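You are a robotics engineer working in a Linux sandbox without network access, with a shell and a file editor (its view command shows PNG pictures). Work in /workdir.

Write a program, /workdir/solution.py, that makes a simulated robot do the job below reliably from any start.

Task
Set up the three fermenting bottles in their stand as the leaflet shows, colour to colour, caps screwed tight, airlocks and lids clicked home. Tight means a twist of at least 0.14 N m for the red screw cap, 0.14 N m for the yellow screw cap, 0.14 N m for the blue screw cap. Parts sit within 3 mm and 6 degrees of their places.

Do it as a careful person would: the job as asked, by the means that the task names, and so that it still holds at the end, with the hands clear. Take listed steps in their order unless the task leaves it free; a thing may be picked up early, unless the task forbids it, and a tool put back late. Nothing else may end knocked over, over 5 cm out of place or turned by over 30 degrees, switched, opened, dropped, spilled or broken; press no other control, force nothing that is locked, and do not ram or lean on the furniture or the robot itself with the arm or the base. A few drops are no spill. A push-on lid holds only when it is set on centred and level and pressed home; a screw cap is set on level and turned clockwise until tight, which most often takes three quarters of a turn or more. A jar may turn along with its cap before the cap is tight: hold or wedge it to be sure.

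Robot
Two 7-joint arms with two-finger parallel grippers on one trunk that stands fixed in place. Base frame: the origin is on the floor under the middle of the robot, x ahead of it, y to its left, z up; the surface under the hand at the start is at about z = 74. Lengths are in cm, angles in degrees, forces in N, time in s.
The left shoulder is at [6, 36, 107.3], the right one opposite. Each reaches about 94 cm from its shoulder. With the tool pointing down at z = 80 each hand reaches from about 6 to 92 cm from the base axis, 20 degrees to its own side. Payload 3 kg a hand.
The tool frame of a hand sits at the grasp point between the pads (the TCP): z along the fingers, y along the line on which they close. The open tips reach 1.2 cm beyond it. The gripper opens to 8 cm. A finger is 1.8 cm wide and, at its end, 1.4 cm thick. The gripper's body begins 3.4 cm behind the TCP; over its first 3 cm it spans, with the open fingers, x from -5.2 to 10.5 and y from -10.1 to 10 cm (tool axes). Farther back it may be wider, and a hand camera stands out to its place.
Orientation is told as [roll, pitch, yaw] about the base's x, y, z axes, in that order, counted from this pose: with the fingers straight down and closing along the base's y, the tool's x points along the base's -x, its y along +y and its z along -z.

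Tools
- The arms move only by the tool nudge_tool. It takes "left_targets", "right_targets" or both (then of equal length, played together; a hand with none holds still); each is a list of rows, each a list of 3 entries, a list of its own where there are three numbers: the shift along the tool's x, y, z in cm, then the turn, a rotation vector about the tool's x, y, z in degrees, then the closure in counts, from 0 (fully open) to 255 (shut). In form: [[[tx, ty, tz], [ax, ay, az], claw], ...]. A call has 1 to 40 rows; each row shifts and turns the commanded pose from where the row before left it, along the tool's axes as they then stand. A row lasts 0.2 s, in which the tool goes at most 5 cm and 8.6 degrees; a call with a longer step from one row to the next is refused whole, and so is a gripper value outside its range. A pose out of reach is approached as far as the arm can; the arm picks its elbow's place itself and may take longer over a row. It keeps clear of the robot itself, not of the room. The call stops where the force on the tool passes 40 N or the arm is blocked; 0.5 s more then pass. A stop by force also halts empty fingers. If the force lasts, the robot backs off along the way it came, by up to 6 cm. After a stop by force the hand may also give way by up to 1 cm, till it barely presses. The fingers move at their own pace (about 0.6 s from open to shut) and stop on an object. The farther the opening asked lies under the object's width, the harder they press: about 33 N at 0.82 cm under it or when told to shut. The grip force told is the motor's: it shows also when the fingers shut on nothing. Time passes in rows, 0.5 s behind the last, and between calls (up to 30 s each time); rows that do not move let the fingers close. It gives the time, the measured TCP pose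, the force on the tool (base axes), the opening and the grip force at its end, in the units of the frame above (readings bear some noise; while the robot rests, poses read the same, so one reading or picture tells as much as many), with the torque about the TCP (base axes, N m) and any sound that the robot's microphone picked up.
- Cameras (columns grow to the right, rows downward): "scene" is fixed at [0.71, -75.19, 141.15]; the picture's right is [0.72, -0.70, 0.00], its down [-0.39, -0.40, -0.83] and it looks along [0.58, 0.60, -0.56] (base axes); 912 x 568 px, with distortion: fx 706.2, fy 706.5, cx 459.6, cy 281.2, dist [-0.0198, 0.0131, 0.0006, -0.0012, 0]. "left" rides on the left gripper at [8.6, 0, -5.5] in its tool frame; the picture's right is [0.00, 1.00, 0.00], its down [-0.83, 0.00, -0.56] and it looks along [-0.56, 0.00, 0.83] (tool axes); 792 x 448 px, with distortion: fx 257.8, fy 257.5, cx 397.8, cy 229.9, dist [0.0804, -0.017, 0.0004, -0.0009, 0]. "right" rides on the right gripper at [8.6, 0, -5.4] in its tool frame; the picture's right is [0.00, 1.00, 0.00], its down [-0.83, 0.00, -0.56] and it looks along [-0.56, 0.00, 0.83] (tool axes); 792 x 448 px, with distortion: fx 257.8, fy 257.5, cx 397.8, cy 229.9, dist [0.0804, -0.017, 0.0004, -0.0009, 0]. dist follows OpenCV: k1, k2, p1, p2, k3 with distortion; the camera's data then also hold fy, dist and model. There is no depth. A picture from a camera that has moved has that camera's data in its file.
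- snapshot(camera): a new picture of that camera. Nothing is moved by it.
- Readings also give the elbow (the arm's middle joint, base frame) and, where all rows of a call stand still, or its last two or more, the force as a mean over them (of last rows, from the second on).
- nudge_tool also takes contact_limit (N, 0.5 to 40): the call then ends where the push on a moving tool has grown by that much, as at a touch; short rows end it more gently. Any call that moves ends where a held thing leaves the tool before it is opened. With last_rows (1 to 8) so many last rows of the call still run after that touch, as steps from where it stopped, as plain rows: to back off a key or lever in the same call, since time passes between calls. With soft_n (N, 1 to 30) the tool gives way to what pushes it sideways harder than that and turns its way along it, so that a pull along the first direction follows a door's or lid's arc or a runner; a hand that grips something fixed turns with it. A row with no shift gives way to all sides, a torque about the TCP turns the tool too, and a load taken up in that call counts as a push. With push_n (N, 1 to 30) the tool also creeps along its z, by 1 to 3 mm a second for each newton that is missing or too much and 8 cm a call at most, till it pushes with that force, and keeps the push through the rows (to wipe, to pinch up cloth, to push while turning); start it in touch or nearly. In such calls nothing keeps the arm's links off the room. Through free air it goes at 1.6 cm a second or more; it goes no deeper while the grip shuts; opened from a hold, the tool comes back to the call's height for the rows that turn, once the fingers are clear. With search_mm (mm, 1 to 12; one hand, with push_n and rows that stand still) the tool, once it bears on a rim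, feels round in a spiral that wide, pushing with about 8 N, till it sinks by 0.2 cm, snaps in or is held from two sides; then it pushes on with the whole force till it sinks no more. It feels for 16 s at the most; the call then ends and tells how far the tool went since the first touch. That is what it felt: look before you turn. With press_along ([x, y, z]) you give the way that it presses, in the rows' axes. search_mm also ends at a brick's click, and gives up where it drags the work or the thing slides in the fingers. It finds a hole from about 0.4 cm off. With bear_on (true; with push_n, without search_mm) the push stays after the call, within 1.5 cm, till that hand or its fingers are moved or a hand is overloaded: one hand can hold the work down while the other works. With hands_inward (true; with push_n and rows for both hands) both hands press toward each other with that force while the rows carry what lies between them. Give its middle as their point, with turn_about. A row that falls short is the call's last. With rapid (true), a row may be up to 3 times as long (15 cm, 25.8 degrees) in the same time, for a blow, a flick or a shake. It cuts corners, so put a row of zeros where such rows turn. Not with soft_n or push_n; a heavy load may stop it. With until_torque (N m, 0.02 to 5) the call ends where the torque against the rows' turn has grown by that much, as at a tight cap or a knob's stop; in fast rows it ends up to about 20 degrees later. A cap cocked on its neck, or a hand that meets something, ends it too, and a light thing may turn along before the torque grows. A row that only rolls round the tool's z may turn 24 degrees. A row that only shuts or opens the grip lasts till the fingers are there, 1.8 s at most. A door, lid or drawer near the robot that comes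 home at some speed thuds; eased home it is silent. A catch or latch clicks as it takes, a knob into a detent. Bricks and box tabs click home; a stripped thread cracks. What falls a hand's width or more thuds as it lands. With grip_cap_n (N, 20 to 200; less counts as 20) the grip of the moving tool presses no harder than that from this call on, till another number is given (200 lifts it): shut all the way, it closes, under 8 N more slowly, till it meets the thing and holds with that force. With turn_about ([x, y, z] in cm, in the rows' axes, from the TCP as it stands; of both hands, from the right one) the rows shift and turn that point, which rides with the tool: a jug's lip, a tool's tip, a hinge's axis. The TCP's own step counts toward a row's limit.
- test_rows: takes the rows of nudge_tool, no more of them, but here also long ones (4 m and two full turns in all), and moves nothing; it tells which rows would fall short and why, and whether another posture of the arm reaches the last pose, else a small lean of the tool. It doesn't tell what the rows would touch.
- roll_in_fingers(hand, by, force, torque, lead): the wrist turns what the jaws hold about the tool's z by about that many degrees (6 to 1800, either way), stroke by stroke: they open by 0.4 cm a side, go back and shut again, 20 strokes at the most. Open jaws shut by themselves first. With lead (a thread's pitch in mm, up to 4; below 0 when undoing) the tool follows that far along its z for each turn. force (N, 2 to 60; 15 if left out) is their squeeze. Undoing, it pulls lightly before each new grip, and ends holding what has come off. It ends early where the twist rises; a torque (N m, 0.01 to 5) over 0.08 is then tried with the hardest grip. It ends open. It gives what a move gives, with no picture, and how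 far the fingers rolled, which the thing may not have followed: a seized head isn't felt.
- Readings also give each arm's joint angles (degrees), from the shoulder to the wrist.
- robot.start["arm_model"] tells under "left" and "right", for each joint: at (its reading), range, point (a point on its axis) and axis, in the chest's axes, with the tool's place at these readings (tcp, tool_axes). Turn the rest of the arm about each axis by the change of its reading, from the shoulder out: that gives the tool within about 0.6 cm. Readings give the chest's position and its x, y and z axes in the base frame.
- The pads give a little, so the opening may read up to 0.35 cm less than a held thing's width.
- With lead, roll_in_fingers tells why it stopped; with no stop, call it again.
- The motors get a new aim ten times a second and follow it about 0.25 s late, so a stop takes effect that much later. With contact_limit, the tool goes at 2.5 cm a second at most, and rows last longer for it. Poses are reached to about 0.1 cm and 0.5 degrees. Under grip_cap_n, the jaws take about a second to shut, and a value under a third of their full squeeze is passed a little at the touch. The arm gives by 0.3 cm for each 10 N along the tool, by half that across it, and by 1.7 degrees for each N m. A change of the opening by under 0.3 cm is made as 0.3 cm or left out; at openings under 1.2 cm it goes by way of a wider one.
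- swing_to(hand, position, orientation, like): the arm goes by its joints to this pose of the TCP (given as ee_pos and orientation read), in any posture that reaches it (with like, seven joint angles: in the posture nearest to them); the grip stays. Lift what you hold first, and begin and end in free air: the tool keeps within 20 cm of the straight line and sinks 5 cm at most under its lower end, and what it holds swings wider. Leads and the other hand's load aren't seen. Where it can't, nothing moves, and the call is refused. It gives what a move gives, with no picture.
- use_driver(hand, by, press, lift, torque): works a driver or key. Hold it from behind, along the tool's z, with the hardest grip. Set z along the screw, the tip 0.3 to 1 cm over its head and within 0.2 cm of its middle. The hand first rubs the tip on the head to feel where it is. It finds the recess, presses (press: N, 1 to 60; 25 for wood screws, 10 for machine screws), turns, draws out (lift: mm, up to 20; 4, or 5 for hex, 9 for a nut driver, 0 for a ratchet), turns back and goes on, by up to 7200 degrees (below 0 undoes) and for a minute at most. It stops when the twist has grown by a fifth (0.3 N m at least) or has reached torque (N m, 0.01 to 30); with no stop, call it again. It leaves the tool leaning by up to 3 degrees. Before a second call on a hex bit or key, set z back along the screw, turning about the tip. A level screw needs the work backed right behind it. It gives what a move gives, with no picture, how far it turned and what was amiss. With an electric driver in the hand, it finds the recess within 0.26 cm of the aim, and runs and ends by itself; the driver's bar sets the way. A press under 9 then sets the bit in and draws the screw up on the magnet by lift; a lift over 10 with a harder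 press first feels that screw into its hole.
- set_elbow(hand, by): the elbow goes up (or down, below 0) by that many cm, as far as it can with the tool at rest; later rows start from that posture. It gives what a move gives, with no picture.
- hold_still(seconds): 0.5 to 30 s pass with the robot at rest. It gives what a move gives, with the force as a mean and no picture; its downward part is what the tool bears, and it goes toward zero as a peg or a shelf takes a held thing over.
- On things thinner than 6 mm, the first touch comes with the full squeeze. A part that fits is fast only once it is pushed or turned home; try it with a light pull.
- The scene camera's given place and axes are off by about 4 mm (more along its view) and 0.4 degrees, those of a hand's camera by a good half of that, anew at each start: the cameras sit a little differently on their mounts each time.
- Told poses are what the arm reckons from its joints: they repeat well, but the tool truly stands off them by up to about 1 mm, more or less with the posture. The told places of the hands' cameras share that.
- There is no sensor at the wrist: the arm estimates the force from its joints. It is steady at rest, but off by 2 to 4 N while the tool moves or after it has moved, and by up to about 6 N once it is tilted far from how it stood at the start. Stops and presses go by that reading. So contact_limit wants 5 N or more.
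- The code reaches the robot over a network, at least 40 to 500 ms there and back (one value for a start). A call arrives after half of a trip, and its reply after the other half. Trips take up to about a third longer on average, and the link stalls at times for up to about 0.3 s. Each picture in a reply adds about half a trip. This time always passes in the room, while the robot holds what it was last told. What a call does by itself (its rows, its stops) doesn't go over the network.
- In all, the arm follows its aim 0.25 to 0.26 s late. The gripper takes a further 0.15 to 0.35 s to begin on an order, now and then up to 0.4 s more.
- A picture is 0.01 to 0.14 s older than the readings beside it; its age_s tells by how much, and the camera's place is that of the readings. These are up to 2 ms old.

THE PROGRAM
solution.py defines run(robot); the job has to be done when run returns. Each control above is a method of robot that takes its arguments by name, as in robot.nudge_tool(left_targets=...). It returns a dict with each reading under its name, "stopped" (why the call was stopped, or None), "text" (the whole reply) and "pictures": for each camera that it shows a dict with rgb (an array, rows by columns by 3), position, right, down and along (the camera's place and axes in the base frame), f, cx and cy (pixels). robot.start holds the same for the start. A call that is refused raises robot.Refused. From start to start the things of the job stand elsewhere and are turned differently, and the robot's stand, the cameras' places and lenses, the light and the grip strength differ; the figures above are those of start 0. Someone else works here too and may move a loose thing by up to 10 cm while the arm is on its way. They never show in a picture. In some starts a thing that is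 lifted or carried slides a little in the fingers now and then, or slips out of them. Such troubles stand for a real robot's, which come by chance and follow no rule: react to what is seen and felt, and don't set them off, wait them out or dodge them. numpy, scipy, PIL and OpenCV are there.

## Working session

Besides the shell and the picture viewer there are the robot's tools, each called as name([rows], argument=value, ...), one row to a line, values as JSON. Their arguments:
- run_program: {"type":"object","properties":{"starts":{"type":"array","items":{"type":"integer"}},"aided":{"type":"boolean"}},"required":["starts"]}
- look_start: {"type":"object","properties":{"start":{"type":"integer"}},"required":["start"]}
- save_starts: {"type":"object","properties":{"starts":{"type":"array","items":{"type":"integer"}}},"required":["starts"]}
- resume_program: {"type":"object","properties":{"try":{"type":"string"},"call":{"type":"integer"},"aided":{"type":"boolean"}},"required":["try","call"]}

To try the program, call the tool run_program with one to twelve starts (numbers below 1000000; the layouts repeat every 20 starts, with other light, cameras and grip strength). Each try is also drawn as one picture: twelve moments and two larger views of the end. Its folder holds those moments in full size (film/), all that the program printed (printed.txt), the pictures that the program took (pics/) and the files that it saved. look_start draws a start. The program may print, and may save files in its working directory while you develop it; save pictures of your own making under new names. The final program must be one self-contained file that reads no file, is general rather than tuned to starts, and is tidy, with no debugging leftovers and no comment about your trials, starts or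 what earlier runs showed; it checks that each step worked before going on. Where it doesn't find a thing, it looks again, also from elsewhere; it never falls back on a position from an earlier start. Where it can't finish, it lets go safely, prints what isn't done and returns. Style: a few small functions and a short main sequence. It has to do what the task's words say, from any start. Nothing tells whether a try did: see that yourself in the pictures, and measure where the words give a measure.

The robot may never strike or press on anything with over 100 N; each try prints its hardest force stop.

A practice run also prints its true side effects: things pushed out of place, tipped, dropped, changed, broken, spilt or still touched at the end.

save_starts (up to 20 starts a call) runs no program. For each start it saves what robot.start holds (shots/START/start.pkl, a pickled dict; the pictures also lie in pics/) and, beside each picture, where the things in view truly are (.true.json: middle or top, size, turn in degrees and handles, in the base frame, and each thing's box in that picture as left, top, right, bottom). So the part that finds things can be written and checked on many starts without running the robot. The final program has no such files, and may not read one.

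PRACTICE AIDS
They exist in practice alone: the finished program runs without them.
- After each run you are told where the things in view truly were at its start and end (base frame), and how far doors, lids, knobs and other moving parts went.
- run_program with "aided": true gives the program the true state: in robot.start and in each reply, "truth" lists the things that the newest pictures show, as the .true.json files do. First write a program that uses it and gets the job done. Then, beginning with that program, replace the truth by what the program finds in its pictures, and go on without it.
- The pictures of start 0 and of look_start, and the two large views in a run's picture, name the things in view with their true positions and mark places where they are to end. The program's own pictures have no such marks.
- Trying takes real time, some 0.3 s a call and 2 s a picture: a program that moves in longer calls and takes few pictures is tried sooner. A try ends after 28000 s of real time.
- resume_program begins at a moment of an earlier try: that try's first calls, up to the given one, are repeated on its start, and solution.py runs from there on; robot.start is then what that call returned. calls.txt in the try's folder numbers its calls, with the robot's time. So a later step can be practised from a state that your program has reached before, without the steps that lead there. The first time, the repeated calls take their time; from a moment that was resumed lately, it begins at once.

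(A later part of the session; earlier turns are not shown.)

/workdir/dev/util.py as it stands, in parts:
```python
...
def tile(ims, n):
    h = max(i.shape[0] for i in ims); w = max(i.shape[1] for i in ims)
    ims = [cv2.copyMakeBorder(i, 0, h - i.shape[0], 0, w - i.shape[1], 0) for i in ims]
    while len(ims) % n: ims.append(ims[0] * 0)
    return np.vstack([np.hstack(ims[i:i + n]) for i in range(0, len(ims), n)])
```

```bash
cd /workdir; cat > dev/base.py <<'EOF'
import numpy as np, cv2, time
from scipy.spatial.transform import Rotation as Rot
np.set_printoptions(precision=2, suppress=True, linewidth=200)
R0 = np.diag([-1.0, 1.0, -1.0])
Z=[0,0,0]
def ori(roll=0, pitch=0, yaw=0):
    return Rot.from_euler('xyz', [roll, pitch, yaw], degrees=True).as_matrix() @ R0
def euler(R):
    return Rot.from_matrix(R @ R0).as_euler('xyz', degrees=True)
LOG=open('log.txt','w')
def log(*a): print(*a, file=LOG, flush=True)
class Arm:
    def __init__(s, robot, name):
        s.robot, s.name = robot, name
        s.take(robot.start); s.cp, s.cR = s.p, s.R
        s.claw = 0 if s.r[name+'_opening']>7.9 else 255
    def take(s, r):
        s.r = r
        s.p = np.array(r[s.name + '_ee_pos'], float)
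        s.R = ori(*r[s.name + '_orientation'])
        return r
    def sync(s): s.cp, s.cR = s.p, s.R
    def show(A, tag):
        r = A.r; n = A.name
        log(tag, r['time_s'], A.p, euler(A.R), r[n+'_wrist_force'], r[n+'_ft_torque'], r[n+'_opening'], r[n+'_gripper_force'], r['stopped'], {k:v for k,v in r.items() if not k.startswith(('left_','right_','chest')) and 'joints allow' not in k and k not in ('text','truth','pictures','time_s','stopped')})
    def rows(s, ways, step=4.5, turn=8.0):
        p, R, rows = s.cp, s.cR, []
        for q, Q in ways:
            q = np.array(q, float); Q = R if Q is None else Q
            rv = Rot.from_matrix(R.T @ Q).as_rotvec(degrees=True)
            n = max(1, int(np.ceil(max(np.linalg.norm(q - p) / step, np.linalg.norm(rv) / turn))))
            d = (q - p) / n
            for i in range(n):
                rows.append([(R.T @ d).tolist(), (rv / n).tolist(), s.claw])
                R = R @ Rot.from_rotvec(rv / n, degrees=True).as_matrix()
            p = q
        s.cp, s.cR = p, R
        return rows
    def send(s, rows, **kw):
        for i in range(0, len(rows), 40):
            r = s.take(s.robot.nudge_tool(**{s.name + '_targets': rows[i:i + 40]}, **kw))
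            if r['stopped']: break
        if r['stopped'] or 'push_n' in kw or np.linalg.norm(s.p-s.cp)>0.3: s.sync()
        return r
    def go(s, p, R=None, step=4.5, turn=8.0, **kw):
        r = s.send(s.rows([(p, R)], step, turn), **kw)
        if not kw:
            s.cp = s.cp + 0.3*(s.p-s.cp); s.cR = s.cR @ Rot.from_rotvec(0.3*Rot.from_matrix(s.cR.T@s.R).as_rotvec()).as_matrix()
        return r
    def up(s, z): return s.go([s.cp[0], s.cp[1], z])
    def grip(s, claw, **kw):
        s.claw = claw
        return s.send([[Z,Z,claw]], **kw)
    def width(s, w): return s.grip(int(round(255*(1-w/8))))
    def snap(s): return s.robot.snapshot(camera=s.name)
EOF
cat > dev/e4.py <<'EOF'
def run(robot):
    R = Arm(robot, 'right'); L = Arm(robot, 'left')
    R.go([55,-35,102], ori())
    H=[63.52,8.44]
    L.go([44.9,14,92], ori()); L.up(85.3); L.grip(255); L.show('grip'); L.up(92); L.snap()
    L.go(H+[92]); L.up(88.8); L.show('above'); L.snap()
    L.go(H+[85.2], step=.5, contact_limit=6); L.show('in')
    L.grip(0); L.up(92); L.snap()
    L.go([47,23.5,92]); L.up(75.4); L.grip(255); L.show('ring'); L.up(92); L.snap()
    L.go(H+[92]); L.up(89); L.show('above'); L.snap()
    L.go(H+[85.0], step=.5, contact_limit=6); L.show('in')
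    L.grip(0); L.up(92); L.snap()
    L.go([57.9,22.5,92]); L.up(75.5); L.grip(255); L.show('cap'); L.up(92); L.snap()
    L.go(H+[92], ori(0,0,90)); L.up(89.2); L.show('above'); L.snap()
    L.go(H+[86.0], step=.5, contact_limit=6); L.show('on'); L.snap()
    for i in range(8):
        L.send([[Z,[0,0,10],255]]*3, push_n=10); L.show('turn')
    L.snap()
EOF
cat dev/base.py dev/e4.py > solution.py
```

```text
(no output)
```

run_program(starts=[0], aided=true)

```text
start 0: the program ran to its end; ended at 68 s after 44 calls; force stops 0; side effects: ferment red cap is still touched; picture: runs/006_start0/film.png
truly, at the start (base frame, cm): bottle stand middle [66.2, 0.9, 75.5], turned -70.0 degrees; red brew bottle middle [44.9, 14.0, 80.3], turned 51.0 degrees; red neck ring middle [47.0, 23.5, 74.5], turned 170.0 degrees; airlock bell middle [72.8, -16.5, 75.5], turned -71.0 degrees; yellow brew bottle middle [71.7, 24.7, 80.3], turned -84.0 degrees; yellow neck ring middle [87.0, 22.8, 74.5], turned 130.0 degrees; airlock bell middle [53.2, -8.2, 75.5], turned 114.0 degrees; blue brew bottle middle [80.4, 36.4, 80.3], turned 73.0 degrees; blue neck ring middle [62.5, 34.3, 74.5], turned -2.0 degrees; airlock bell middle [76.1, -55.4, 75.5], turned -166.0 degrees; red screw cap middle [57.9, 22.5, 75.1], turned -71.0 degrees; red airlock middle [60.1, -54.8, 75.5], turned -18.0 degrees; red vented lid middle [50.5, -43.3, 75.0], turned 80.0 degrees; yellow screw cap middle [48.0, -2.6, 75.1], turned -46.0 degrees; yellow airlock middle [57.4, -32.2, 75.5], turned -10.0 degrees; yellow vented lid middle [80.2, -37.4, 75.0], turned -150.0 degrees
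truly, at the end (base frame, cm): bottle stand middle [66.2, 0.9, 75.5], turned -70.0 degrees; red brew bottle middle [63.6, 8.4, 81.3], turned 42.0 degrees; red neck ring middle [52.0, 17.4, 74.5], turned 90.0 degrees; airlock bell middle [72.8, -16.5, 75.5], turned -71.0 degrees; yellow brew bottle middle [71.7, 24.7, 80.3], turned -84.0 degrees; yellow neck ring middle [87.0, 22.8, 74.5], turned 130.0 degrees; airlock bell middle [53.2, -8.2, 75.5], turned 114.0 degrees; blue brew bottle middle [80.4, 36.4, 80.3], turned 73.0 degrees; blue neck ring middle [62.5, 34.3, 74.5], turned -2.0 degrees; airlock bell middle [76.1, -55.4, 75.5], turned -166.0 degrees; red screw cap middle [63.6, 8.4, 87.6], turned 139.0 degrees; red airlock middle [60.1, -54.8, 75.5], turned -18.0 degrees; red vented lid middle [50.5, -43.3, 75.0], turned 80.0 degrees; yellow screw cap middle [48.0, -2.6, 75.1], turned -46.0 degrees; yellow airlock middle [57.4, -32.2, 75.5], turned -10.0 degrees; yellow vented lid middle [80.2, -37.4, 75.0], turned -150.0 degrees
```

```bash
cd /workdir; cat runs/006_start0/log.txt; cat > dev/mont.py <<'EOF'
import sys,glob,cv2,numpy as np
sys.path.insert(0,'/workdir/dev')
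from util import tile
# usage: mont.py rundir first last [scale] [cols] [x0 x1]
d=glob.glob(f'/workdir/runs/{sys.argv[1]}*')[0]
fs=[f for f in sorted(glob.glob(d+'/pics/*.png'),key=lambda f:int(f.split('/')[-1].split('_')[0])) if '/000_' not in f]
fs=fs[int(sys.argv[2]):int(sys.argv[3])]
sc=float(sys.argv[4]) if len(sys.argv)>4 else 0.5
n=int(sys.argv[5]) if len(sys.argv)>5 else 4
ims=[]
for f in fs:
    im=cv2.imread(f)
    if 'scene' not in f: im=cv2.rotate(im,cv2.ROTATE_180)
    if len(sys.argv)>6: im=im[:,int(sys.argv[6]):int(sys.argv[7])]
    im=cv2.resize(im,None,fx=sc,fy=sc,interpolation=cv2.INTER_AREA); cv2.putText(im,f.split('/')[-1][:-4],(3,im.shape[0]-5),0,.45,(255,255,255),1); ims.append(im)
cv2.imwrite('/tmp/a.png',tile(ims,n))
EOF
python3 dev/mont.py 006 0 12 0.8 5 200 590
```

```text
grip 7.2 [44.86 14.11 85.34] [0. 0. 0.] [1.6, 0.7, 1.1] [-0.09, 0.16, -0.05] 2.97 33.3 None {}
above 13.0 [63.47  8.45 88.76] [0.1 0.  0. ] [-0.6, 0.7, -1.5] [-0.12, -0.07, -0.01] 2.97 32.8 None {}
in 16.0 [63.44  8.43 86.31] [0.1 0.  0. ] [-0.3, 1.9, 1.4] [-0.01, -0.11, -0.04] 2.97 32.9 stopped in row 8 (left hand): the force on the tool changed by as much as was asked; the commanded pose now lies on the row's line, as far along as the tool got {'stopped in row 8 (left hand)': "the force on the tool changed by as much as was asked; the commanded pose now lies on the row's line, as far along as the tool got"}
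ring 27.6 [47.11 23.43 75.39] [0.1 0.  0. ] [1.9, 1.3, 0.4] [-0.2, 0.2, -0.18] 0.0 25.4 None {}
above 34.2 [63.52  8.48 88.99] [ 0.1 -0.1  0. ] [1.4, 1.0, 0.6] [-0.02, 0.06, -0.03] 0.0 26.0 None {}
in 36.2 [63.51  8.49 88.78] [0.1 0.  0. ] [-0.4, 1.5, 1.9] [0.07, 0.05, -0.08] 0.0 25.5 stopped in row 2 (left hand): the force on the tool changed by as much as was asked; the commanded pose now lies on the row's line, as far along as the tool got {'stopped in row 2 (left hand)': "the force on the tool changed by as much as was asked; the commanded pose now lies on the row's line, as far along as the tool got"}
cap 45.5 [57.86 22.48 75.51] [0.1 0.  0. ] [0.8, 0.7, 1.8] [-0.09, 0.11, -0.04] 3.59 32.9 None {}
above 52.4 [63.51  8.46 89.27] [ 0.1  0.  89.8] [0.1, 0.0, 1.4] [0.18, -0.07, -0.05] 3.59 32.5 None {}
on 54.7 [63.43  8.46 88.17] [ 0.2 -0.1 89.8] [1.1, 0.1, 1.5] [0.02, 0.1, 0.15] 3.56 32.9 stopped in row 4 (left hand): the force on the tool changed by as much as was asked; the commanded pose now lies on the row's line, as far along as the tool got {'stopped in row 4 (left hand)': "the force on the tool changed by as much as was asked; the commanded pose now lies on the row's line, as far along as the tool got"}
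turn 56.7 [63.6   8.4  88.14] [ 0.  -0.1 60.1] [-2.8, 0.3, 11.1] [-0.11, 0.08, -0.07] 3.56 32.5 None {}
turn 58.4 [63.6   8.39 88.11] [ 0.  -0.1 29.9] [-0.5, 1.8, 9.2] [-0.01, 0.03, -0.18] 3.56 33.5 None {}
turn 60.0 [63.61  8.36 88.09] [ 0.  -0.3 -0.1] [-2.8, 0.1, 9.5] [-0.04, -0.23, -0.05] 3.56 32.6 None {}
turn 61.5 [63.63  8.4  88.05] [  0.   -0.4 -30. ] [0.3, -0.1, 10.0] [-0.14, -0.19, 0.0] 3.56 33.0 None {}
turn 63.0 [63.62  8.4  88.03] [  0.1  -0.3 -59.9] [0.7, -1.0, 6.8] [-0.08, 0.14, -0.02] 3.56 33.0 None {}
turn 64.4 [63.62  8.39 88.  ] [  0.1  -0.2 -89.8] [-2.5, 0.3, 8.2] [0.04, 0.01, -0.1] 3.56 33.3 None {}
turn 65.9 [63.62  8.4  88.  ] [   0.1   -0.2 -120.1] [1.1, 2.1, 10.1] [-0.02, 0.39, 0.0] 3.56 33.7 None {}
turn 67.4 [63.62  8.41 87.97] [   0.1    0.  -150.1] [-0.1, -0.2, 9.6] [0.01, 0.05, -0.03] 3.56 32.9 None {}
```

View /tmp/a.png

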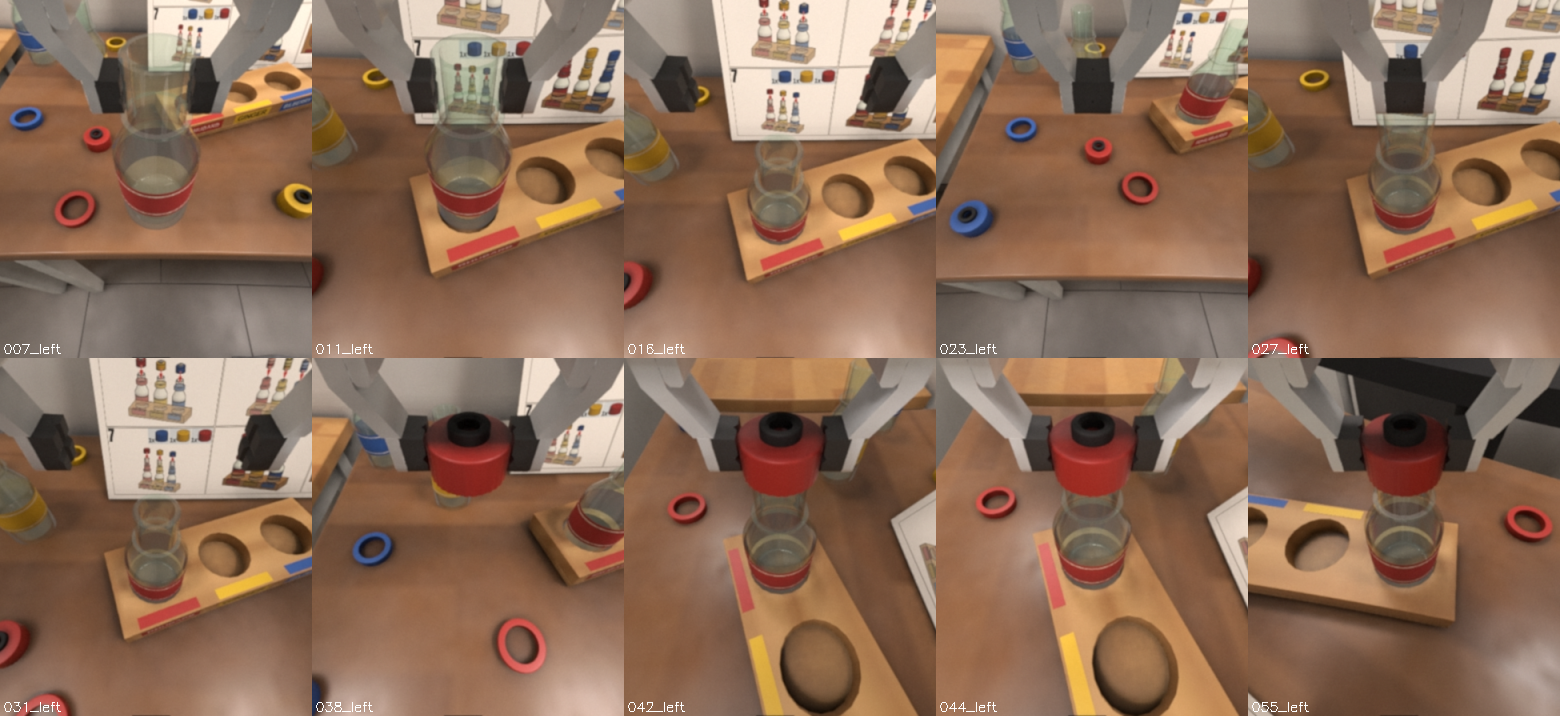

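```bash
cd /workdir; tail -3 runs/006_start0/calls.txt; cat > dev/e5.py <<'EOF'
def tr(r,names):
    log('   ', [(t['name'],t['centre'],t['yaw'],t['tilt']) for t in r['truth'] if t['name'] in names] if isinstance(r['truth'],list) else r['truth'])
def run(robot):
    R = Arm(robot, 'right'); L = Arm(robot, 'left')
    N=['red brew bottle','red screw cap','bottle stand']
    L.width(4.6); L.go(L.cp+[0,0,0.1], ori(0,0,0)); L.go(L.cp, ori(0,0,90)); L.grip(255); L.show('regrip'); tr(L.r,N)
    for i in range(8):
        L.send([[Z,[0,0,5],255]]*6, push_n=10 if i<5 else 28); L.show('turn'); tr(L.r,N)
    L.snap()
EOF
cat dev/base.py dev/e5.py > solution.py
```

```text
42 65.9 s nudge_tool
43 67.4 s nudge_tool
44 67.9 s snapshot
```

resume_program(try="006_start0", call=43, aided=true)

```text
start 0: the program ran to its end; ended at 96 s after 13 calls; force stops 1, the hardest at 40 N; side effects: ferment red cap is still touched; picture: runs/007_start0/film.png
truly, at the start (base frame, cm): bottle stand middle [66.2, 0.9, 75.5], turned -70.0 degrees; red brew bottle middle [44.9, 14.0, 80.3], turned 51.0 degrees; red neck ring middle [47.0, 23.5, 74.5], turned 170.0 degrees; airlock bell middle [72.8, -16.5, 75.5], turned -71.0 degrees; yellow brew bottle middle [71.7, 24.7, 80.3], turned -84.0 degrees; yellow neck ring middle [87.0, 22.8, 74.5], turned 130.0 degrees; airlock bell middle [53.2, -8.2, 75.5], turned 114.0 degrees; blue brew bottle middle [80.4, 36.4, 80.3], turned 73.0 degrees; blue neck ring middle [62.5, 34.3, 74.5], turned -2.0 degrees; airlock bell middle [76.1, -55.4, 75.5], turned -166.0 degrees; red screw cap middle [57.9, 22.5, 75.1], turned -71.0 degrees; red airlock middle [60.1, -54.8, 75.5], turned -18.0 degrees; red vented lid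 middle [50.5, -43.3, 75.0], turned 80.0 degrees; yellow screw cap middle [48.0, -2.6, 75.1], turned -46.0 degrees; yellow airlock middle [57.4, -32.2, 75.5], turned -10.0 degrees; yellow vented lid middle [80.2, -37.4, 75.0], turned -150.0 degrees
truly, at the end (base frame, cm): bottle stand middle [66.2, 0.9, 75.5], turned -70.0 degrees; red brew bottle middle [63.7, 8.4, 81.3], turned 35.0 degrees; red neck ring middle [52.0, 17.4, 74.5], turned 90.0 degrees; airlock bell middle [72.8, -16.5, 75.5], turned -71.0 degrees; yellow brew bottle middle [71.7, 24.7, 80.3], turned -84.0 degrees; yellow neck ring middle [87.0, 22.8, 74.5], turned 130.0 degrees; airlock bell middle [53.2, -8.2, 75.5], turned 114.0 degrees; blue brew bottle middle [80.4, 36.4, 80.3], turned 73.0 degrees; blue neck ring middle [62.5, 34.3, 74.5], turned -2.0 degrees; airlock bell middle [76.1, -55.4, 75.5], turned -166.0 degrees; red screw cap middle [63.7, 8.4, 87.4], turned -80.0 degrees; red airlock middle [60.1, -54.8, 75.5], turned -18.0 degrees; red vented lid middle [50.5, -43.3, 75.0], turned 80.0 degrees; yellow screw cap middle [48.0, -2.6, 75.1], turned -46.0 degrees; yellow airlock middle [57.4, -32.2, 75.5], turned -10.0 degrees; yellow vented lid middle [80.2, -37.4, 75.0], turned -150.0 degrees
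```

```bash
cd /workdir; cat runs/007_start0/log.txt | cut -c1-420
```

```text
regrip 79.0 [63.52  8.42 87.76] [ 0.2 -0.1 89.7] [2.8, -1.1, 0.2] [0.03, 0.32, -0.17] 3.59 33.1 None {}
    [('bottle stand', [66.2, 0.9, 75.5], -70.0, 0), ('red brew bottle', [63.6, 8.4, 81.3], 42.0, 0), ('red screw cap', [63.5, 8.4, 87.6], 139.0, 0)]
turn 81.1 [63.61  8.38 87.69] [ 0.2  0.  59.6] [1.3, 0.7, 9.0] [-0.12, 0.23, -0.11] 3.56 33.2 None {}
    [('bottle stand', [66.2, 0.9, 75.5], -70.0, 0), ('red brew bottle', [63.6, 8.4, 81.3], 39.0, 0), ('red screw cap', [63.6, 8.4, 87.6], 109.0, 0)]
turn 83.2 [63.61  8.37 87.67] [ 0.2 -0.1 30. ] [0.6, 0.5, 11.5] [0.13, 0.25, -0.05] 3.56 32.9 None {}
    [('bottle stand', [66.2, 0.9, 75.5], -70.0, 0), ('red brew bottle', [63.6, 8.4, 81.3], 39.0, 0), ('red screw cap', [63.6, 8.4, 87.6], 79.0, 0)]
turn 85.3 [63.61  8.37 87.64] [ 0.2 -0.2 -0.1] [1.2, -0.2, 8.8] [0.13, 0.3, -0.06] 3.56 32.5 None {}
    [('bottle stand', [66.2, 0.9, 75.5], -70.0, 0), ('red brew bottle', [63.6, 8.4, 81.3], 39.0, 0), ('red screw cap', [63.6, 8.4, 87.5], 49.0, 0)]
turn 87.4 [63.61  8.36 87.62] [  0.1  -0.1 -30.3] [-0.9, 1.5, 9.7] [-0.03, -0.18, -0.1] 3.56 32.6 None {}
    [('bottle stand', [66.2, 0.9, 75.5], -70.0, 0), ('red brew bottle', [63.6, 8.4, 81.3], 39.0, 0), ('red screw cap', [63.6, 8.4, 87.5], 19.0, 0)]
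turn 89.6 [63.63  8.37 87.6 ] [  0.2  -0.2 -60.2] [-3.0, 1.7, 12.7] [0.04, 0.05, -0.05] 3.56 32.6 None {}
    [('bottle stand', [66.2, 0.9, 75.5], -70.0, 0), ('red brew bottle', [63.6, 8.4, 81.3], 36.0, 0), ('red screw cap', [63.6, 8.4, 87.5], -11.0, 0)]
turn 91.1 [63.63  8.38 87.59] [ -0.   -0.3 -68.2] [0.6, 1.4, 2.8] [-0.03, 0.2, -0.1] 3.56 33.0 stopped in row 4 (left hand): the force on the tool passed its limit at 40 N (the readings are from after the stop); the commanded pose is now the measured one {'stops so far': '1, the hardest at 40 N', 'stopped in row 4 (left hand)': 'the force on the tool passed its limit at 40 N (the readings are from after the stop); th
    [('bottle stand', [66.2, 0.9, 75.5], -70.0, 0), ('red brew bottle', [63.6, 8.4, 81.3], 36.0, 0), ('red screw cap', [63.6, 8.4, 87.5], -20.0, 0)]
turn 93.2 [63.72  8.32 87.57] [ -0.2  -0.3 -98.3] [-7.5, 6.2, 28.3] [-0.18, 0.35, -0.05] 3.59 32.9 None {'stops so far': '1, the hardest at 40 N'}
    [('bottle stand', [66.2, 0.9, 75.5], -70.0, 0), ('red brew bottle', [63.7, 8.4, 81.3], 36.0, 1), ('red screw cap', [63.7, 8.3, 87.5], -50.0, 0)]
turn 95.3 [63.7   8.39 87.53] [   0.1   -0.2 -128.3] [-4.9, 6.2, 28.2] [0.13, 0.62, -0.09] 3.56 32.8 None {'stops so far': '1, the hardest at 40 N'}
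    [('bottle stand', [66.2, 0.9, 75.5], -70.0, 0), ('red brew bottle', [63.7, 8.4, 81.3], 35.0, 0), ('red screw cap', [63.7, 8.4, 87.4], -80.0, 0)]
```

```bash
cd /workdir; tail -2 runs/007_start0/calls.txt; sed -i "s/r\['stopped'\], {k:v for k,v in r.items() if not k.startswith(('left_','right_','chest'))/(r['stopped'] or '')[:90], {k:v for k,v in r.items() if not k.startswith(('left_','right_','chest','stop'))/" dev/base.py; cat > dev/e5.py <<'EOF'
def tr(r,names):
    log('   ', [(t['name'][-6:],t['centre'],t['yaw'],t['tilt']) for t in r['truth'] if t['name'] in names] if isinstance(r['truth'],list) else r['truth'])
def run(robot):
    R = Arm(robot, 'right'); L = Arm(robot, 'left')
    N=['red brew bottle','red screw cap']
    for k in range(2):
        L.width(4.6); L.go([63.55,8.42,87.75], ori(0,0,0)); L.go(L.cp, ori(0,0,90)); L.grip(255); L.show('regrip'); tr(L.r,N)
        for i in range(8):
            L.send([[Z,[0,0,5],255]]*6, push_n=10 if i<4 or k==0 else 20); L.show('turn'); tr(L.r,N)
    L.snap()
EOF
cat dev/base.py dev/e5.py > solution.py
```

```text
55 95.3 s nudge_tool
56 95.7 s snapshot
```

resume_program(try="007_start0", call=55, aided=true)

```text
start 0: the program ran to its end; ended at 154 s after 25 calls; force stops 1, the hardest at 40 N; side effects: ferment red cap is still touched; picture: runs/008_start0/film.png
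truly, at the start (base frame, cm): bottle stand middle [66.2, 0.9, 75.5], turned -70.0 degrees; red brew bottle middle [44.9, 14.0, 80.3], turned 51.0 degrees; red neck ring middle [47.0, 23.5, 74.5], turned 170.0 degrees; airlock bell middle [72.8, -16.5, 75.5], turned -71.0 degrees; yellow brew bottle middle [71.7, 24.7, 80.3], turned -84.0 degrees; yellow neck ring middle [87.0, 22.8, 74.5], turned 130.0 degrees; airlock bell middle [53.2, -8.2, 75.5], turned 114.0 degrees; blue brew bottle middle [80.4, 36.4, 80.3], turned 73.0 degrees; blue neck ring middle [62.5, 34.3, 74.5], turned -2.0 degrees; airlock bell middle [76.1, -55.4, 75.5], turned -166.0 degrees; red screw cap middle [57.9, 22.5, 75.1], turned -71.0 degrees; red airlock middle [60.1, -54.8, 75.5], turned -18.0 degrees; red vented lid middle [50.5, -43.3, 75.0], turned 80.0 degrees; yellow screw cap middle [48.0, -2.6, 75.1], turned -46.0 degrees; yellow airlock middle [57.4, -32.2, 75.5], turned -10.0 degrees; yellow vented lid middle [80.2, -37.4, 75.0], turned -150.0 degrees
truly, at the end (base frame, cm): bottle stand middle [66.2, 0.9, 75.5], turned -70.0 degrees; red brew bottle middle [63.7, 8.5, 81.3], turned 18.0 degrees; red neck ring middle [52.0, 17.4, 74.5], turned 90.0 degrees; airlock bell middle [72.8, -16.5, 75.5], turned -71.0 degrees; yellow brew bottle middle [71.7, 24.7, 80.3], turned -84.0 degrees; yellow neck ring middle [87.0, 22.8, 74.5], turned 130.0 degrees; airlock bell middle [53.2, -8.2, 75.5], turned 114.0 degrees; blue brew bottle middle [80.4, 36.4, 80.3], turned 73.0 degrees; blue neck ring middle [62.5, 34.3, 74.5], turned -2.0 degrees; airlock bell middle [76.1, -55.4, 75.5], turned -166.0 degrees; red screw cap middle [63.7, 8.5, 87.4], turned 165.0 degrees; red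 airlock middle [60.1, -54.8, 75.5], turned -18.0 degrees; red vented lid middle [50.5, -43.3, 75.0], turned 80.0 degrees; yellow screw cap middle [48.0, -2.6, 75.1], turned -46.0 degrees; yellow airlock middle [57.4, -32.2, 75.5], turned -10.0 degrees; yellow vented lid middle [80.2, -37.4, 75.0], turned -150.0 degrees
```

```bash
cd /workdir; cat runs/008_start0/log.txt | cut -c1-300
```

```text
regrip 107.4 [63.52  8.45 86.42] [-0.3  0.3 89.9] [1.2, 0.7, 1.4] [-0.07, 0.05, -0.05] 3.63 33.3  {}
    [('bottle', [63.6, 8.4, 81.3], 36.0, 1), ('ew cap', [63.5, 8.4, 87.5], -80.0, 1)]
turn 109.6 [63.67  8.36 86.35] [-0.4  0.3 60. ] [-1.2, 2.4, 11.1] [-0.52, 0.19, -0.08] 3.63 33.1  {}
    [('bottle', [63.7, 8.3, 81.3], 30.0, 0), ('ew cap', [63.7, 8.3, 87.4], -110.0, 0)]
turn 111.6 [63.67  8.36 86.31] [-0.5 -0.2 29.9] [-0.8, 4.6, 13.0] [-0.16, -0.06, -0.23] 3.63 32.8  {}
    [('bottle', [63.7, 8.4, 81.3], 29.0, 0), ('ew cap', [63.7, 8.3, 87.4], -139.0, 0)]
turn 113.7 [63.67  8.36 86.27] [-0.3 -0.8  0. ] [1.0, 2.7, 9.6] [-0.25, -0.14, 0.03] 3.63 33.4  {}
    [('bottle', [63.6, 8.4, 81.3], 23.0, 0), ('ew cap', [63.7, 8.3, 87.4], -169.0, 0)]
turn 115.8 [63.7   8.37 86.26] [ -0.3  -0.9 -29.8] [-0.1, 1.2, 9.5] [-0.32, -0.04, 0.04] 3.63 32.4  {}
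    [('bottle', [63.7, 8.4, 81.3], 3.0, 0), ('ew cap', [63.7, 8.4, 87.4], 162.0, 0)]
turn 117.9 [63.63  8.31 86.26] [  0.1  -0.5 -60.1] [-0.9, 0.4, 9.6] [-0.17, 0.17, -0.02] 3.63 33.0  {}
    [('bottle', [63.6, 8.4, 81.3], -21.0, 1), ('ew cap', [63.6, 8.3, 87.4], 131.0, 1)]
turn 119.9 [63.61  8.31 86.25] [  0.1  -0.3 -89.9] [0.2, 0.3, 12.6] [-0.11, 0.28, 0.02] 3.63 32.8  {}
    [('bottle', [63.6, 8.4, 81.3], -47.0, 1), ('ew cap', [63.6, 8.3, 87.4], 102.0, 1)]
turn 122.0 [63.63  8.35 86.23] [   0.2   -0.3 -119.9] [0.9, 0.5, 11.1] [-0.03, 0.14, -0.12] 3.63 32.9  {}
    [('bottle', [63.6, 8.4, 81.3], -75.0, 0), ('ew cap', [63.6, 8.4, 87.4], 72.0, 0)]
turn 124.1 [63.61  8.3  86.22] [   0.2    0.1 -149.9] [1.6, 0.7, 9.9] [0.14, 0.15, 0.0] 3.61 32.7  {}
    [('bottle', [63.6, 8.3, 81.3], -105.0, 0), ('ew cap', [63.6, 8.3, 87.4], 42.0, 0)]
regrip 136.0 [63.44  8.55 87.32] [ 0.3 -0.2 90. ] [1.7, 1.4, 1.9] [-0.04, 0.17, 0.0] 3.61 33.7  {}
    [('bottle', [63.5, 8.3, 81.3], -105.0, 1), ('ew cap', [63.4, 8.3, 87.4], 42.0, 1)]
turn 138.1 [63.6   8.52 87.31] [-0.2 -0.1 59.9] [1.6, 1.6, 9.8] [-0.35, 0.15, 0.08] 3.61 32.6  {}
    [('bottle', [63.6, 8.3, 81.3], -135.0, 1), ('ew cap', [63.5, 8.3, 87.4], 13.0, 1)]
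turn 140.4 [63.67  8.47 87.29] [ 0.1  0.  30. ] [1.0, 0.8, 12.0] [-0.02, 0.12, 0.13] 3.61 33.0  {}
    [('bottle', [63.5, 8.3, 81.3], -164.0, 0), ('ew cap', [63.4, 8.3, 87.4], -17.0, 1)]
turn 142.6 [63.62  8.4  87.3 ] [-0.  -0.1 -0.1] [4.1, -2.3, 9.9] [0.02, 0.08, -0.01] 3.61 32.3  {}
    [('bottle', [63.4, 8.4, 81.3], 166.0, 1), ('ew cap', [63.4, 8.4, 87.4], -47.0, 1)]
turn 144.7 [63.64  8.38 87.29] [  0.2  -0.1 -30.1] [2.7, -3.6, 7.9] [0.12, 0.05, -0.02] 3.61 31.9  {}
    [('bottle', [63.4, 8.5, 81.3], 136.0, 1), ('ew cap', [63.4, 8.5, 87.4], -77.0, 0)]
turn 146.7 [63.65  8.33 87.23] [  0.2  -0.1 -59.7] [-0.6, -2.4, 22.0] [-0.03, 0.34, 0.3] 3.59 31.9  {}
    [('bottle', [63.5, 8.5, 81.3], 107.0, 0), ('ew cap', [63.5, 8.5, 87.4], -105.0, 0)]
turn 148.8 [63.62  8.33 87.23] [  0.1   0.  -89.9] [-0.3, 0.7, 21.8] [-0.29, 0.38, 0.1] 3.59 32.1  {}
    [('bottle', [63.6, 8.6, 81.3], 77.0, 0), ('ew cap', [63.6, 8.6, 87.4], -135.0, 0)]
turn 151.2 [63.5   8.33 87.23] [   0.     0.2 -120. ] [-4.5, 2.1, 20.3] [0.0, 0.28, 0.15] 3.56 31.1  {}
    [('bottle', [63.6, 8.6, 81.3], 48.0, 0), ('ew cap', [63.6, 8.6, 87.4], -165.0, 0)]
turn 153.3 [63.48  8.36 87.23] [  -0.2    0.2 -149.7] [-6.1, 2.4, 20.0] [-0.17, -0.01, 0.23] 3.56 31.8  {}
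    [('bottle', [63.7, 8.5, 81.3], 18.0, 0), ('ew cap', [63.7, 8.5, 87.4], 165.0, 0)]
```

```bash
cd /workdir; tail -2 runs/008_start0/calls.txt; cat > dev/e5.py <<'EOF'
def rel(r):
    d={t['name']:t for t in r['truth']}
    b,c=d['red brew bottle'],d['red screw cap']
    log('      bottle',b['centre'],b['yaw'],b['tilt'],'cap',c['centre'],'rel',(c['yaw']-b['yaw'])%360,'stand',d['bottle stand']['centre'],d['bottle stand']['yaw'])
def home(L):
    L.width(4.6); L.sync()
    for i in range(2): L.go([63.57,8.42,87.75], ori(0,0,euler(L.R)[2])); L.sync()
    L.go(L.cp,ori(0,0,0)); L.go(L.cp, ori(0,0,90)); L.grip(255); L.show('regrip'); rel(L.r)
def run(robot):
    R = Arm(robot, 'right'); L = Arm(robot, 'left')
    home(L)
    for push in [5,15,22,28]:
        L.send([[Z,Z,255]]*6, push_n=push); L.show(f'push {push}')
        for tq in [0.1,0.2]:
            L.send([[Z,[0,0,2],255]]*13, push_n=push, until_torque=tq); L.show(f' tq {tq}'); rel(L.r)
    home(L)
    r=L.take(robot.roll_in_fingers(hand='left',by=200,force=30,torque=0.2,lead=3)); L.show('roll'); log(r['stopped']); rel(r)
EOF
cat dev/base.py dev/e5.py > solution.py
```

```text
79 153.3 s nudge_tool
80 153.7 s snapshot
```

resume_program(try="008_start0", call=79, aided=true)

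```text
start 0: the program ran to its end; ended at 210 s after 25 calls; force stops 0; side effects: none; picture: runs/009_start0/film.png
truly, at the start (base frame, cm): bottle stand middle [66.2, 0.9, 75.5], turned -70.0 degrees; red brew bottle middle [44.9, 14.0, 80.3], turned 51.0 degrees; red neck ring middle [47.0, 23.5, 74.5], turned 170.0 degrees; airlock bell middle [72.8, -16.5, 75.5], turned -71.0 degrees; yellow brew bottle middle [71.7, 24.7, 80.3], turned -84.0 degrees; yellow neck ring middle [87.0, 22.8, 74.5], turned 130.0 degrees; airlock bell middle [53.2, -8.2, 75.5], turned 114.0 degrees; blue brew bottle middle [80.4, 36.4, 80.3], turned 73.0 degrees; blue neck ring middle [62.5, 34.3, 74.5], turned -2.0 degrees; airlock bell middle [76.1, -55.4, 75.5], turned -166.0 degrees; red screw cap middle [57.9, 22.5, 75.1], turned -71.0 degrees; red airlock middle [60.1, -54.8, 75.5], turned -18.0 degrees; red vented lid middle [50.5, -43.3, 75.0], turned 80.0 degrees; yellow screw cap middle [48.0, -2.6, 75.1], turned -46.0 degrees; yellow airlock middle [57.4, -32.2, 75.5], turned -10.0 degrees; yellow vented lid middle [80.2, -37.4, 75.0], turned -150.0 degrees
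truly, at the end (base frame, cm): bottle stand middle [66.2, 0.9, 75.5], turned -70.0 degrees; red brew bottle middle [63.4, 8.4, 81.3], turned 143.0 degrees; red neck ring middle [52.0, 17.4, 74.5], turned 90.0 degrees; airlock bell middle [72.8, -16.5, 75.5], turned -71.0 degrees; yellow brew bottle middle [71.7, 24.7, 80.3], turned -84.0 degrees; yellow neck ring middle [87.0, 22.8, 74.5], turned 130.0 degrees; airlock bell middle [53.2, -8.2, 75.5], turned 114.0 degrees; blue brew bottle middle [80.4, 36.4, 80.3], turned 73.0 degrees; blue neck ring middle [62.5, 34.3, 74.5], turned -2.0 degrees; airlock bell middle [76.1, -55.4, 75.5], turned -166.0 degrees; red screw cap middle [63.4, 8.4, 87.4], turned -70.0 degrees; red airlock middle [60.1, -54.8, 75.5], turned -18.0 degrees; red vented lid middle [50.5, -43.3, 75.0], turned 80.0 degrees; yellow screw cap middle [48.0, -2.6, 75.1], turned -46.0 degrees; yellow airlock middle [57.4, -32.2, 75.5], turned -10.0 degrees; yellow vented lid middle [80.2, -37.4, 75.0], turned -150.0 degrees
```

```bash
cd /workdir; cat runs/009_start0/log.txt | cut -c1-400
```

```text
regrip 167.8 [63.58  8.37 87.79] [-0.1 -0.1 90.2] [1.3, 0.6, 2.2] [-0.05, 0.11, -0.01] 3.54 32.8  {}
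      bottle [63.6, 8.5, 81.3] 18.0 0 cap [63.6, 8.5, 87.4] rel 147.0 stand [66.2, 0.9, 75.5] -70.0
push 5 169.9 [63.6   8.36 87.79] [-0.1 -0.1 90.2] [1.1, 1.1, 4.7] [-0.03, 0.17, -0.02] 3.54 33.4  {}
 tq 0.1 173.8 [63.56  8.29 87.78] [ 0.1 -0.1 63.9] [0.1, 1.1, 3.8] [-0.3, 0.39, -0.1] 3.54 32.7  {}
      bottle [63.6, 8.4, 81.3] -9.0 0 cap [63.6, 8.4, 87.4] rel 148.0 stand [66.2, 0.9, 75.5] -70.0
 tq 0.2 175.7 [63.58  8.41 87.77] [ 0.1 -0.2 57.3] [1.7, 0.4, 0.1] [-0.03, 0.0, 0.01] 3.54 33.0 stopped in row 5 (left hand): the torque grew by the amount asked; the commanded pose is n {}
      bottle [63.7, 8.5, 81.3] -15.0 0 cap [63.7, 8.5, 87.4] rel 147.0 stand [66.2, 0.9, 75.5] -70.0
push 15 177.8 [63.65  8.35 87.79] [ 0.3  0.  57.4] [-4.4, 3.0, 14.4] [0.08, 0.22, 0.03] 3.54 32.7  {}
 tq 0.1 179.1 [63.64  8.36 87.8 ] [ 0.4  0.  57.1] [0.2, 2.7, 1.2] [-0.18, -0.05, -0.22] 3.54 32.9 stopped in row 2 (left hand): the torque grew by the amount asked; the commanded pose is n {}
      bottle [63.7, 8.5, 81.3] -15.0 0 cap [63.7, 8.5, 87.4] rel 147.0 stand [66.2, 0.9, 75.5] -70.0
 tq 0.2 180.3 [63.64  8.39 87.8 ] [ 0.5  0.  56.5] [0.3, -0.3, 1.6] [0.2, 0.17, -0.17] 3.54 33.1 stopped in row 2 (left hand): the torque grew by the amount asked; the commanded pose is n {}
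      bottle [63.7, 8.5, 81.3] -16.0 0 cap [63.7, 8.5, 87.4] rel 147.0 stand [66.2, 0.9, 75.5] -70.0
push 22 182.4 [63.69  8.35 87.8 ] [ 0.6  0.  56.6] [-5.0, 2.6, 21.5] [0.48, 0.65, -0.02] 3.54 32.5  {}
 tq 0.1 183.6 [63.7   8.34 87.82] [ 0.8  0.  56.1] [1.6, 0.4, 1.5] [-0.05, 0.14, 0.03] 3.54 33.3 stopped in row 2 (left hand): the torque grew by the amount asked; the commanded pose is n {}
      bottle [63.7, 8.5, 81.3] -16.0 1 cap [63.8, 8.5, 87.4] rel 147.0 stand [66.2, 0.9, 75.5] -70.0
 tq 0.2 184.9 [63.7   8.35 87.82] [ 0.9  0.  55.2] [1.0, 1.4, 0.8] [-0.07, 0.13, 0.07] 3.54 33.4 stopped in row 3 (left hand): the torque grew by the amount asked; the commanded pose is n {}
      bottle [63.7, 8.5, 81.3] -17.0 1 cap [63.8, 8.5, 87.4] rel 147.0 stand [66.2, 0.9, 75.5] -70.0
push 28 187.0 [63.75  8.32 87.79] [ 0.9  0.  55.4] [-6.6, 4.3, 28.2] [0.21, 0.48, 0.18] 3.54 33.2  {}
 tq 0.1 188.2 [63.74  8.33 87.8 ] [ 0.9  0.  55.2] [-1.5, 2.0, 5.2] [-0.14, -0.01, -0.07] 3.54 33.3 stopped in row 2 (left hand): the torque grew by the amount asked; the commanded pose is n {}
      bottle [63.7, 8.5, 81.3] -17.0 1 cap [63.8, 8.4, 87.4] rel 147.0 stand [66.2, 0.9, 75.5] -70.0
 tq 0.2 189.5 [63.73  8.34 87.8 ] [ 1.   0.  54.5] [-0.8, 2.0, 3.3] [-0.08, -0.02, -0.13] 3.54 33.1 stopped in row 2 (left hand): the torque grew by the amount asked; the commanded pose is n {}
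      bottle [63.7, 8.5, 81.3] -18.0 1 cap [63.8, 8.4, 87.4] rel 148.0 stand [66.2, 0.9, 75.5] -70.0
regrip 200.7 [63.53  8.47 87.8 ] [ 0.3  0.1 90.1] [1.2, 2.0, 2.1] [-0.14, 0.07, -0.11] 3.59 33.0  {}
      bottle [63.6, 8.6, 81.3] -18.0 0 cap [63.5, 8.6, 87.4] rel 148.0 stand [66.2, 0.9, 75.5] -70.0
roll 209.8 [63.49  8.69 87.81] [  -0.3   -0.1 -110.2] [1.4, 0.4, -0.8] [-0.08, -0.06, 0.01] 5.48 0.0  {'fingers rolled': 200.0, 'strokes': 2}
None
      bottle [63.4, 8.4, 81.3] 143.0 0 cap [63.4, 8.4, 87.4] rel 147.0 stand [66.2, 0.9, 75.5] -70.0
```

```bash
cd /workdir; tail -1 runs/009_start0/calls.txt; cat > dev/e5.py <<'EOF'
def rel(r):
    d={t['name']:t for t in r['truth']}
    b,c=d['red brew bottle'],d['red screw cap']
    return (b['yaw'],b['tilt'],'rel',(c['yaw']-b['yaw'])%360, round(c['centre'][2]-b['centre'][2],1))
def run(robot):
    R = Arm(robot, 'right'); L = Arm(robot, 'left')
    L.width(4.6); L.go([63.42,8.42,87.75], ori(0,0,0)); L.grip(255); L.show('regrip')
    L.up(108); L.go([55,5,108]); L.show('up')
    R.go([55,-20,105],ori(0,0,90)); R.go([55,-12,101],ori(0,-85,90)); R.show('side'); R.snap()
    R.go([55,5,99.3]); R.snap(); R.grip(255); R.show('hold'); log(rel(R.r))
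    robot.snapshot(camera='scene')
    for d in [-3]*25+[3]*25+[1.5]*10:
        r=L.send([[Z,[0,0,d],255]]); 
        log(d, euler(L.R)[2].round(1), r['left_ft_torque'][2], r['right_ft_torque'][2], rel(r), r.get('sound'), r['stopped'])
    log(r['text'])
EOF
cat dev/base.py dev/e5.py > solution.py
```

```text
104 209.8 s roll_in_fingers
```

resume_program(try="009_start0", call=104, aided=true)

```text
start 0: the program ran to its end; ended at 301 s after 72 calls; force stops 0; side effects: ferment red bottle is still touched; ferment red cap is still touched; picture: runs/010_start0/film.png
truly, at the start (base frame, cm): bottle stand middle [66.2, 0.9, 75.5], turned -70.0 degrees; red brew bottle middle [44.9, 14.0, 80.3], turned 51.0 degrees; red neck ring middle [47.0, 23.5, 74.5], turned 170.0 degrees; airlock bell middle [72.8, -16.5, 75.5], turned -71.0 degrees; yellow brew bottle middle [71.7, 24.7, 80.3], turned -84.0 degrees; yellow neck ring middle [87.0, 22.8, 74.5], turned 130.0 degrees; airlock bell middle [53.2, -8.2, 75.5], turned 114.0 degrees; blue brew bottle middle [80.4, 36.4, 80.3], turned 73.0 degrees; blue neck ring middle [62.5, 34.3, 74.5], turned -2.0 degrees; airlock bell middle [76.1, -55.4, 75.5], turned -166.0 degrees; red screw cap middle [57.9, 22.5, 75.1], turned -71.0 degrees; red airlock middle [60.1, -54.8, 75.5], turned -18.0 degrees; red vented lid middle [50.5, -43.3, 75.0], turned 80.0 degrees; yellow screw cap middle [48.0, -2.6, 75.1], turned -46.0 degrees; yellow airlock middle [57.4, -32.2, 75.5], turned -10.0 degrees; yellow vented lid middle [80.2, -37.4, 75.0], turned -150.0 degrees
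truly, at the end (base frame, cm): bottle stand middle [66.2, 0.9, 75.5], turned -70.0 degrees; red brew bottle middle [55.0, 5.1, 101.6], turned 142.0 degrees; red neck ring middle [52.0, 17.4, 74.5], turned 90.0 degrees; airlock bell middle [72.8, -16.5, 75.5], turned -71.0 degrees; yellow brew bottle middle [71.7, 24.7, 80.3], turned -84.0 degrees; airlock bell middle [53.2, -8.2, 75.5], turned 114.0 degrees; blue brew bottle middle [80.4, 36.4, 80.3], turned 73.0 degrees; blue neck ring middle [62.5, 34.3, 74.5], turned -2.0 degrees; airlock bell middle [76.1, -55.4, 75.5], turned -166.0 degrees; red screw cap middle [54.9, 5.1, 107.7], turned -71.0 degrees; red airlock middle [60.1, -54.8, 75.5], turned -18.0 degrees; red vented lid middle [50.5, -43.3, 75.0], turned 80.0 degrees; yellow screw cap middle [48.0, -2.6, 75.1], turned -46.0 degrees; yellow airlock middle [57.4, -32.2, 75.5], turned -10.0 degrees; yellow vented lid middle [80.2, -37.4, 75.0], turned -150.0 degrees; blue screw cap middle [47.8, 36.8, 75.1], turned -9.0 degrees
```

```bash
cd /workdir; cat runs/010_start0/log.txt | cut -c1-200 | sed 's/None//g' | head -66
```

```text
regrip 216.8 [63.43  8.39 87.76] [-0.3 -0.3  0.1] [0.3, 2.1, 1.7] [-0.05, 0.1, -0.09] 3.59 33.1  {}
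up 220.1 [ 54.93   5.07 107.97] [-0.3 -0.4  0.1] [-0.3, 1.3, 0.7] [-0.14, -0.09, -0.11] 3.59 32.9  {}
side 226.7 [ 55.07 -12.   101.  ] [  1.2 -85.   88.7] [1.1, -1.5, 0.2] [-0.09, 0.26, 0.2] 8.01 0.1  {}
hold 233.2 [54.99  4.91 99.25] [  3.3 -85.   86.7] [0.7, -0.6, -0.4] [-0.02, 0.34, 0.21] 5.3 33.0  {}
(142.0, 1, 'rel', 148.0, 6.1)
-3 2.8 -0.28 0.43 (143.0, 1, 'rel', 147.0, 6.1)  
-3 5.8 -0.4 0.51 (143.0, 1, 'rel', 149.0, 6.1)  
-3 8.7 -0.47 0.46 (143.0, 1, 'rel', 152.0, 6.1)  
-3 11.7 -0.44 0.45 (143.0, 1, 'rel', 155.0, 6.1)  
-3 14.5 -0.31 0.42 (143.0, 1, 'rel', 158.0, 6.1)  
-3 17.6 -0.26 0.46 (143.0, 1, 'rel', 161.0, 6.1)  
-3 20.8 -0.17 0.34 (143.0, 1, 'rel', 164.0, 6.1)  
-3 23.7 -0.17 0.3 (143.0, 1, 'rel', 167.0, 6.1)  
-3 26.9 -0.25 0.17 (143.0, 1, 'rel', 170.0, 6.1)  
-3 29.8 -0.23 0.21 (143.0, 1, 'rel', 173.0, 6.1)  
-3 33.0 -0.3 0.14 (142.0, 1, 'rel', 177.0, 6.1)  
-3 36.2 -0.12 0.15 (142.0, 1, 'rel', 180.0, 6.1)  
-3 39.1 -0.11 0.1 (142.0, 1, 'rel', 183.0, 6.1)  
-3 42.0 -0.15 0.19 (142.0, 1, 'rel', 186.0, 6.1)  
-3 45.0 -0.11 0.15 (142.0, 1, 'rel', 189.0, 6.1)  
-3 48.1 -0.16 0.21 (142.0, 1, 'rel', 192.0, 6.1)  
-3 51.0 -0.13 0.32 (142.0, 1, 'rel', 195.0, 6.1)  
-3 54.3 -0.1 0.35 (142.0, 1, 'rel', 198.0, 6.1)  
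-3 57.3 -0.09 0.37 (142.0, 1, 'rel', 201.0, 6.1)  
-3 60.2 -0.17 0.26 (142.0, 1, 'rel', 204.0, 6.1)  
-3 63.0 -0.08 0.28 (142.0, 1, 'rel', 207.0, 6.1)  
-3 66.2 -0.14 0.32 (142.0, 1, 'rel', 210.0, 6.1)  
-3 69.1 -0.2 0.41 (142.0, 1, 'rel', 213.0, 6.1)  
-3 72.2 -0.21 0.26 (142.0, 1, 'rel', 216.0, 6.1)  
-3 75.3 -0.21 0.09 (142.0, 1, 'rel', 219.0, 6.1)  
3 72.2 -0.14 0.14 (142.0, 1, 'rel', 216.0, 6.1)  
3 69.3 -0.04 0.13 (142.0, 1, 'rel', 213.0, 6.1)  
3 66.4 -0.19 -0.06 (142.0, 1, 'rel', 211.0, 6.1)  
3 63.2 -0.08 -0.04 (142.0, 1, 'rel', 207.0, 6.1)  
3 60.1 -0.06 0.12 (142.0, 1, 'rel', 204.0, 6.1)  
3 57.1 -0.15 0.07 (142.0, 1, 'rel', 201.0, 6.1)  
3 54.2 -0.07 0.06 (142.0, 1, 'rel', 198.0, 6.1)  
3 51.0 -0.11 0.06 (142.0, 1, 'rel', 195.0, 6.1)  
3 48.4 -0.13 -0.06 (142.0, 1, 'rel', 192.0, 6.1)  
3 45.1 -0.09 -0.12 (142.0, 1, 'rel', 189.0, 6.1)  
3 42.3 0.02 -0.08 (142.0, 1, 'rel', 186.0, 6.1)  
3 39.1 -0.19 -0.02 (142.0, 1, 'rel', 183.0, 6.1)  
3 36.0 -0.15 -0.06 (142.0, 1, 'rel', 180.0, 6.1)  
3 33.2 -0.09 0.08 (142.0, 1, 'rel', 177.0, 6.1)  
3 30.2 -0.08 0.04 (142.0, 1, 'rel', 174.0, 6.1)  
3 27.3 0.03 -0.22 (142.0, 1, 'rel', 171.0, 6.1)  
3 24.4 0.01 -0.11 (142.0, 1, 'rel', 168.0, 6.1)  
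3 21.2 0.15 -0.25 (142.0, 1, 'rel', 165.0, 6.1)  
3 18.4 0.04 -0.19 (142.0, 1, 'rel', 163.0, 6.1)  
3 15.4 -0.11 0.04 (142.0, 1, 'rel', 159.0, 6.0)  
3 12.4 0.17 -0.22 (142.0, 1, 'rel', 156.0, 6.1)  
3 9.4 0.04 -0.26 (142.0, 1, 'rel', 153.0, 6.0)  
3 6.5 0.2 -0.22 (142.0, 1, 'rel', 151.0, 6.0)  
3 3.6 0.14 -0.17 (142.0, 1, 'rel', 148.0, 6.1)  
3 1.9 0.74 -0.76 (141.0, 1, 'rel', 147.0, 6.0)  
1.5 0.1 0.67 -0.55 (141.0, 1, 'rel', 148.0, 6.1)  
1.5 -1.3 0.71 -0.62 (141.0, 1, 'rel', 148.0, 6.1)  
1.5 -3.4 0.48 -0.55 (141.0, 1, 'rel', 148.0, 6.1)  
1.5 -4.8 0.58 -0.56 (141.0, 1, 'rel', 148.0, 6.1)  
1.5 -6.2 0.44 -0.57 (141.0, 1, 'rel', 148.0, 6.1)  
1.5 -8.0 0.42 -0.48 (141.0, 1, 'rel', 148.0, 6.1)  
1.5 -9.3 0.33 -0.42 (142.0, 1, 'rel', 147.0, 6.0)  
1.5 -11.0 0.19 -0.38 (142.0, 1, 'rel', 147.0, 6.1)  
1.5 -12.5 0.41 -0.43 (142.0, 1, 'rel', 147.0, 6.1)  
1.5 -14.1 0.37 -0.43 (142.0, 1, 'rel', 147.0, 6.0)  
time_s: 300.5
```

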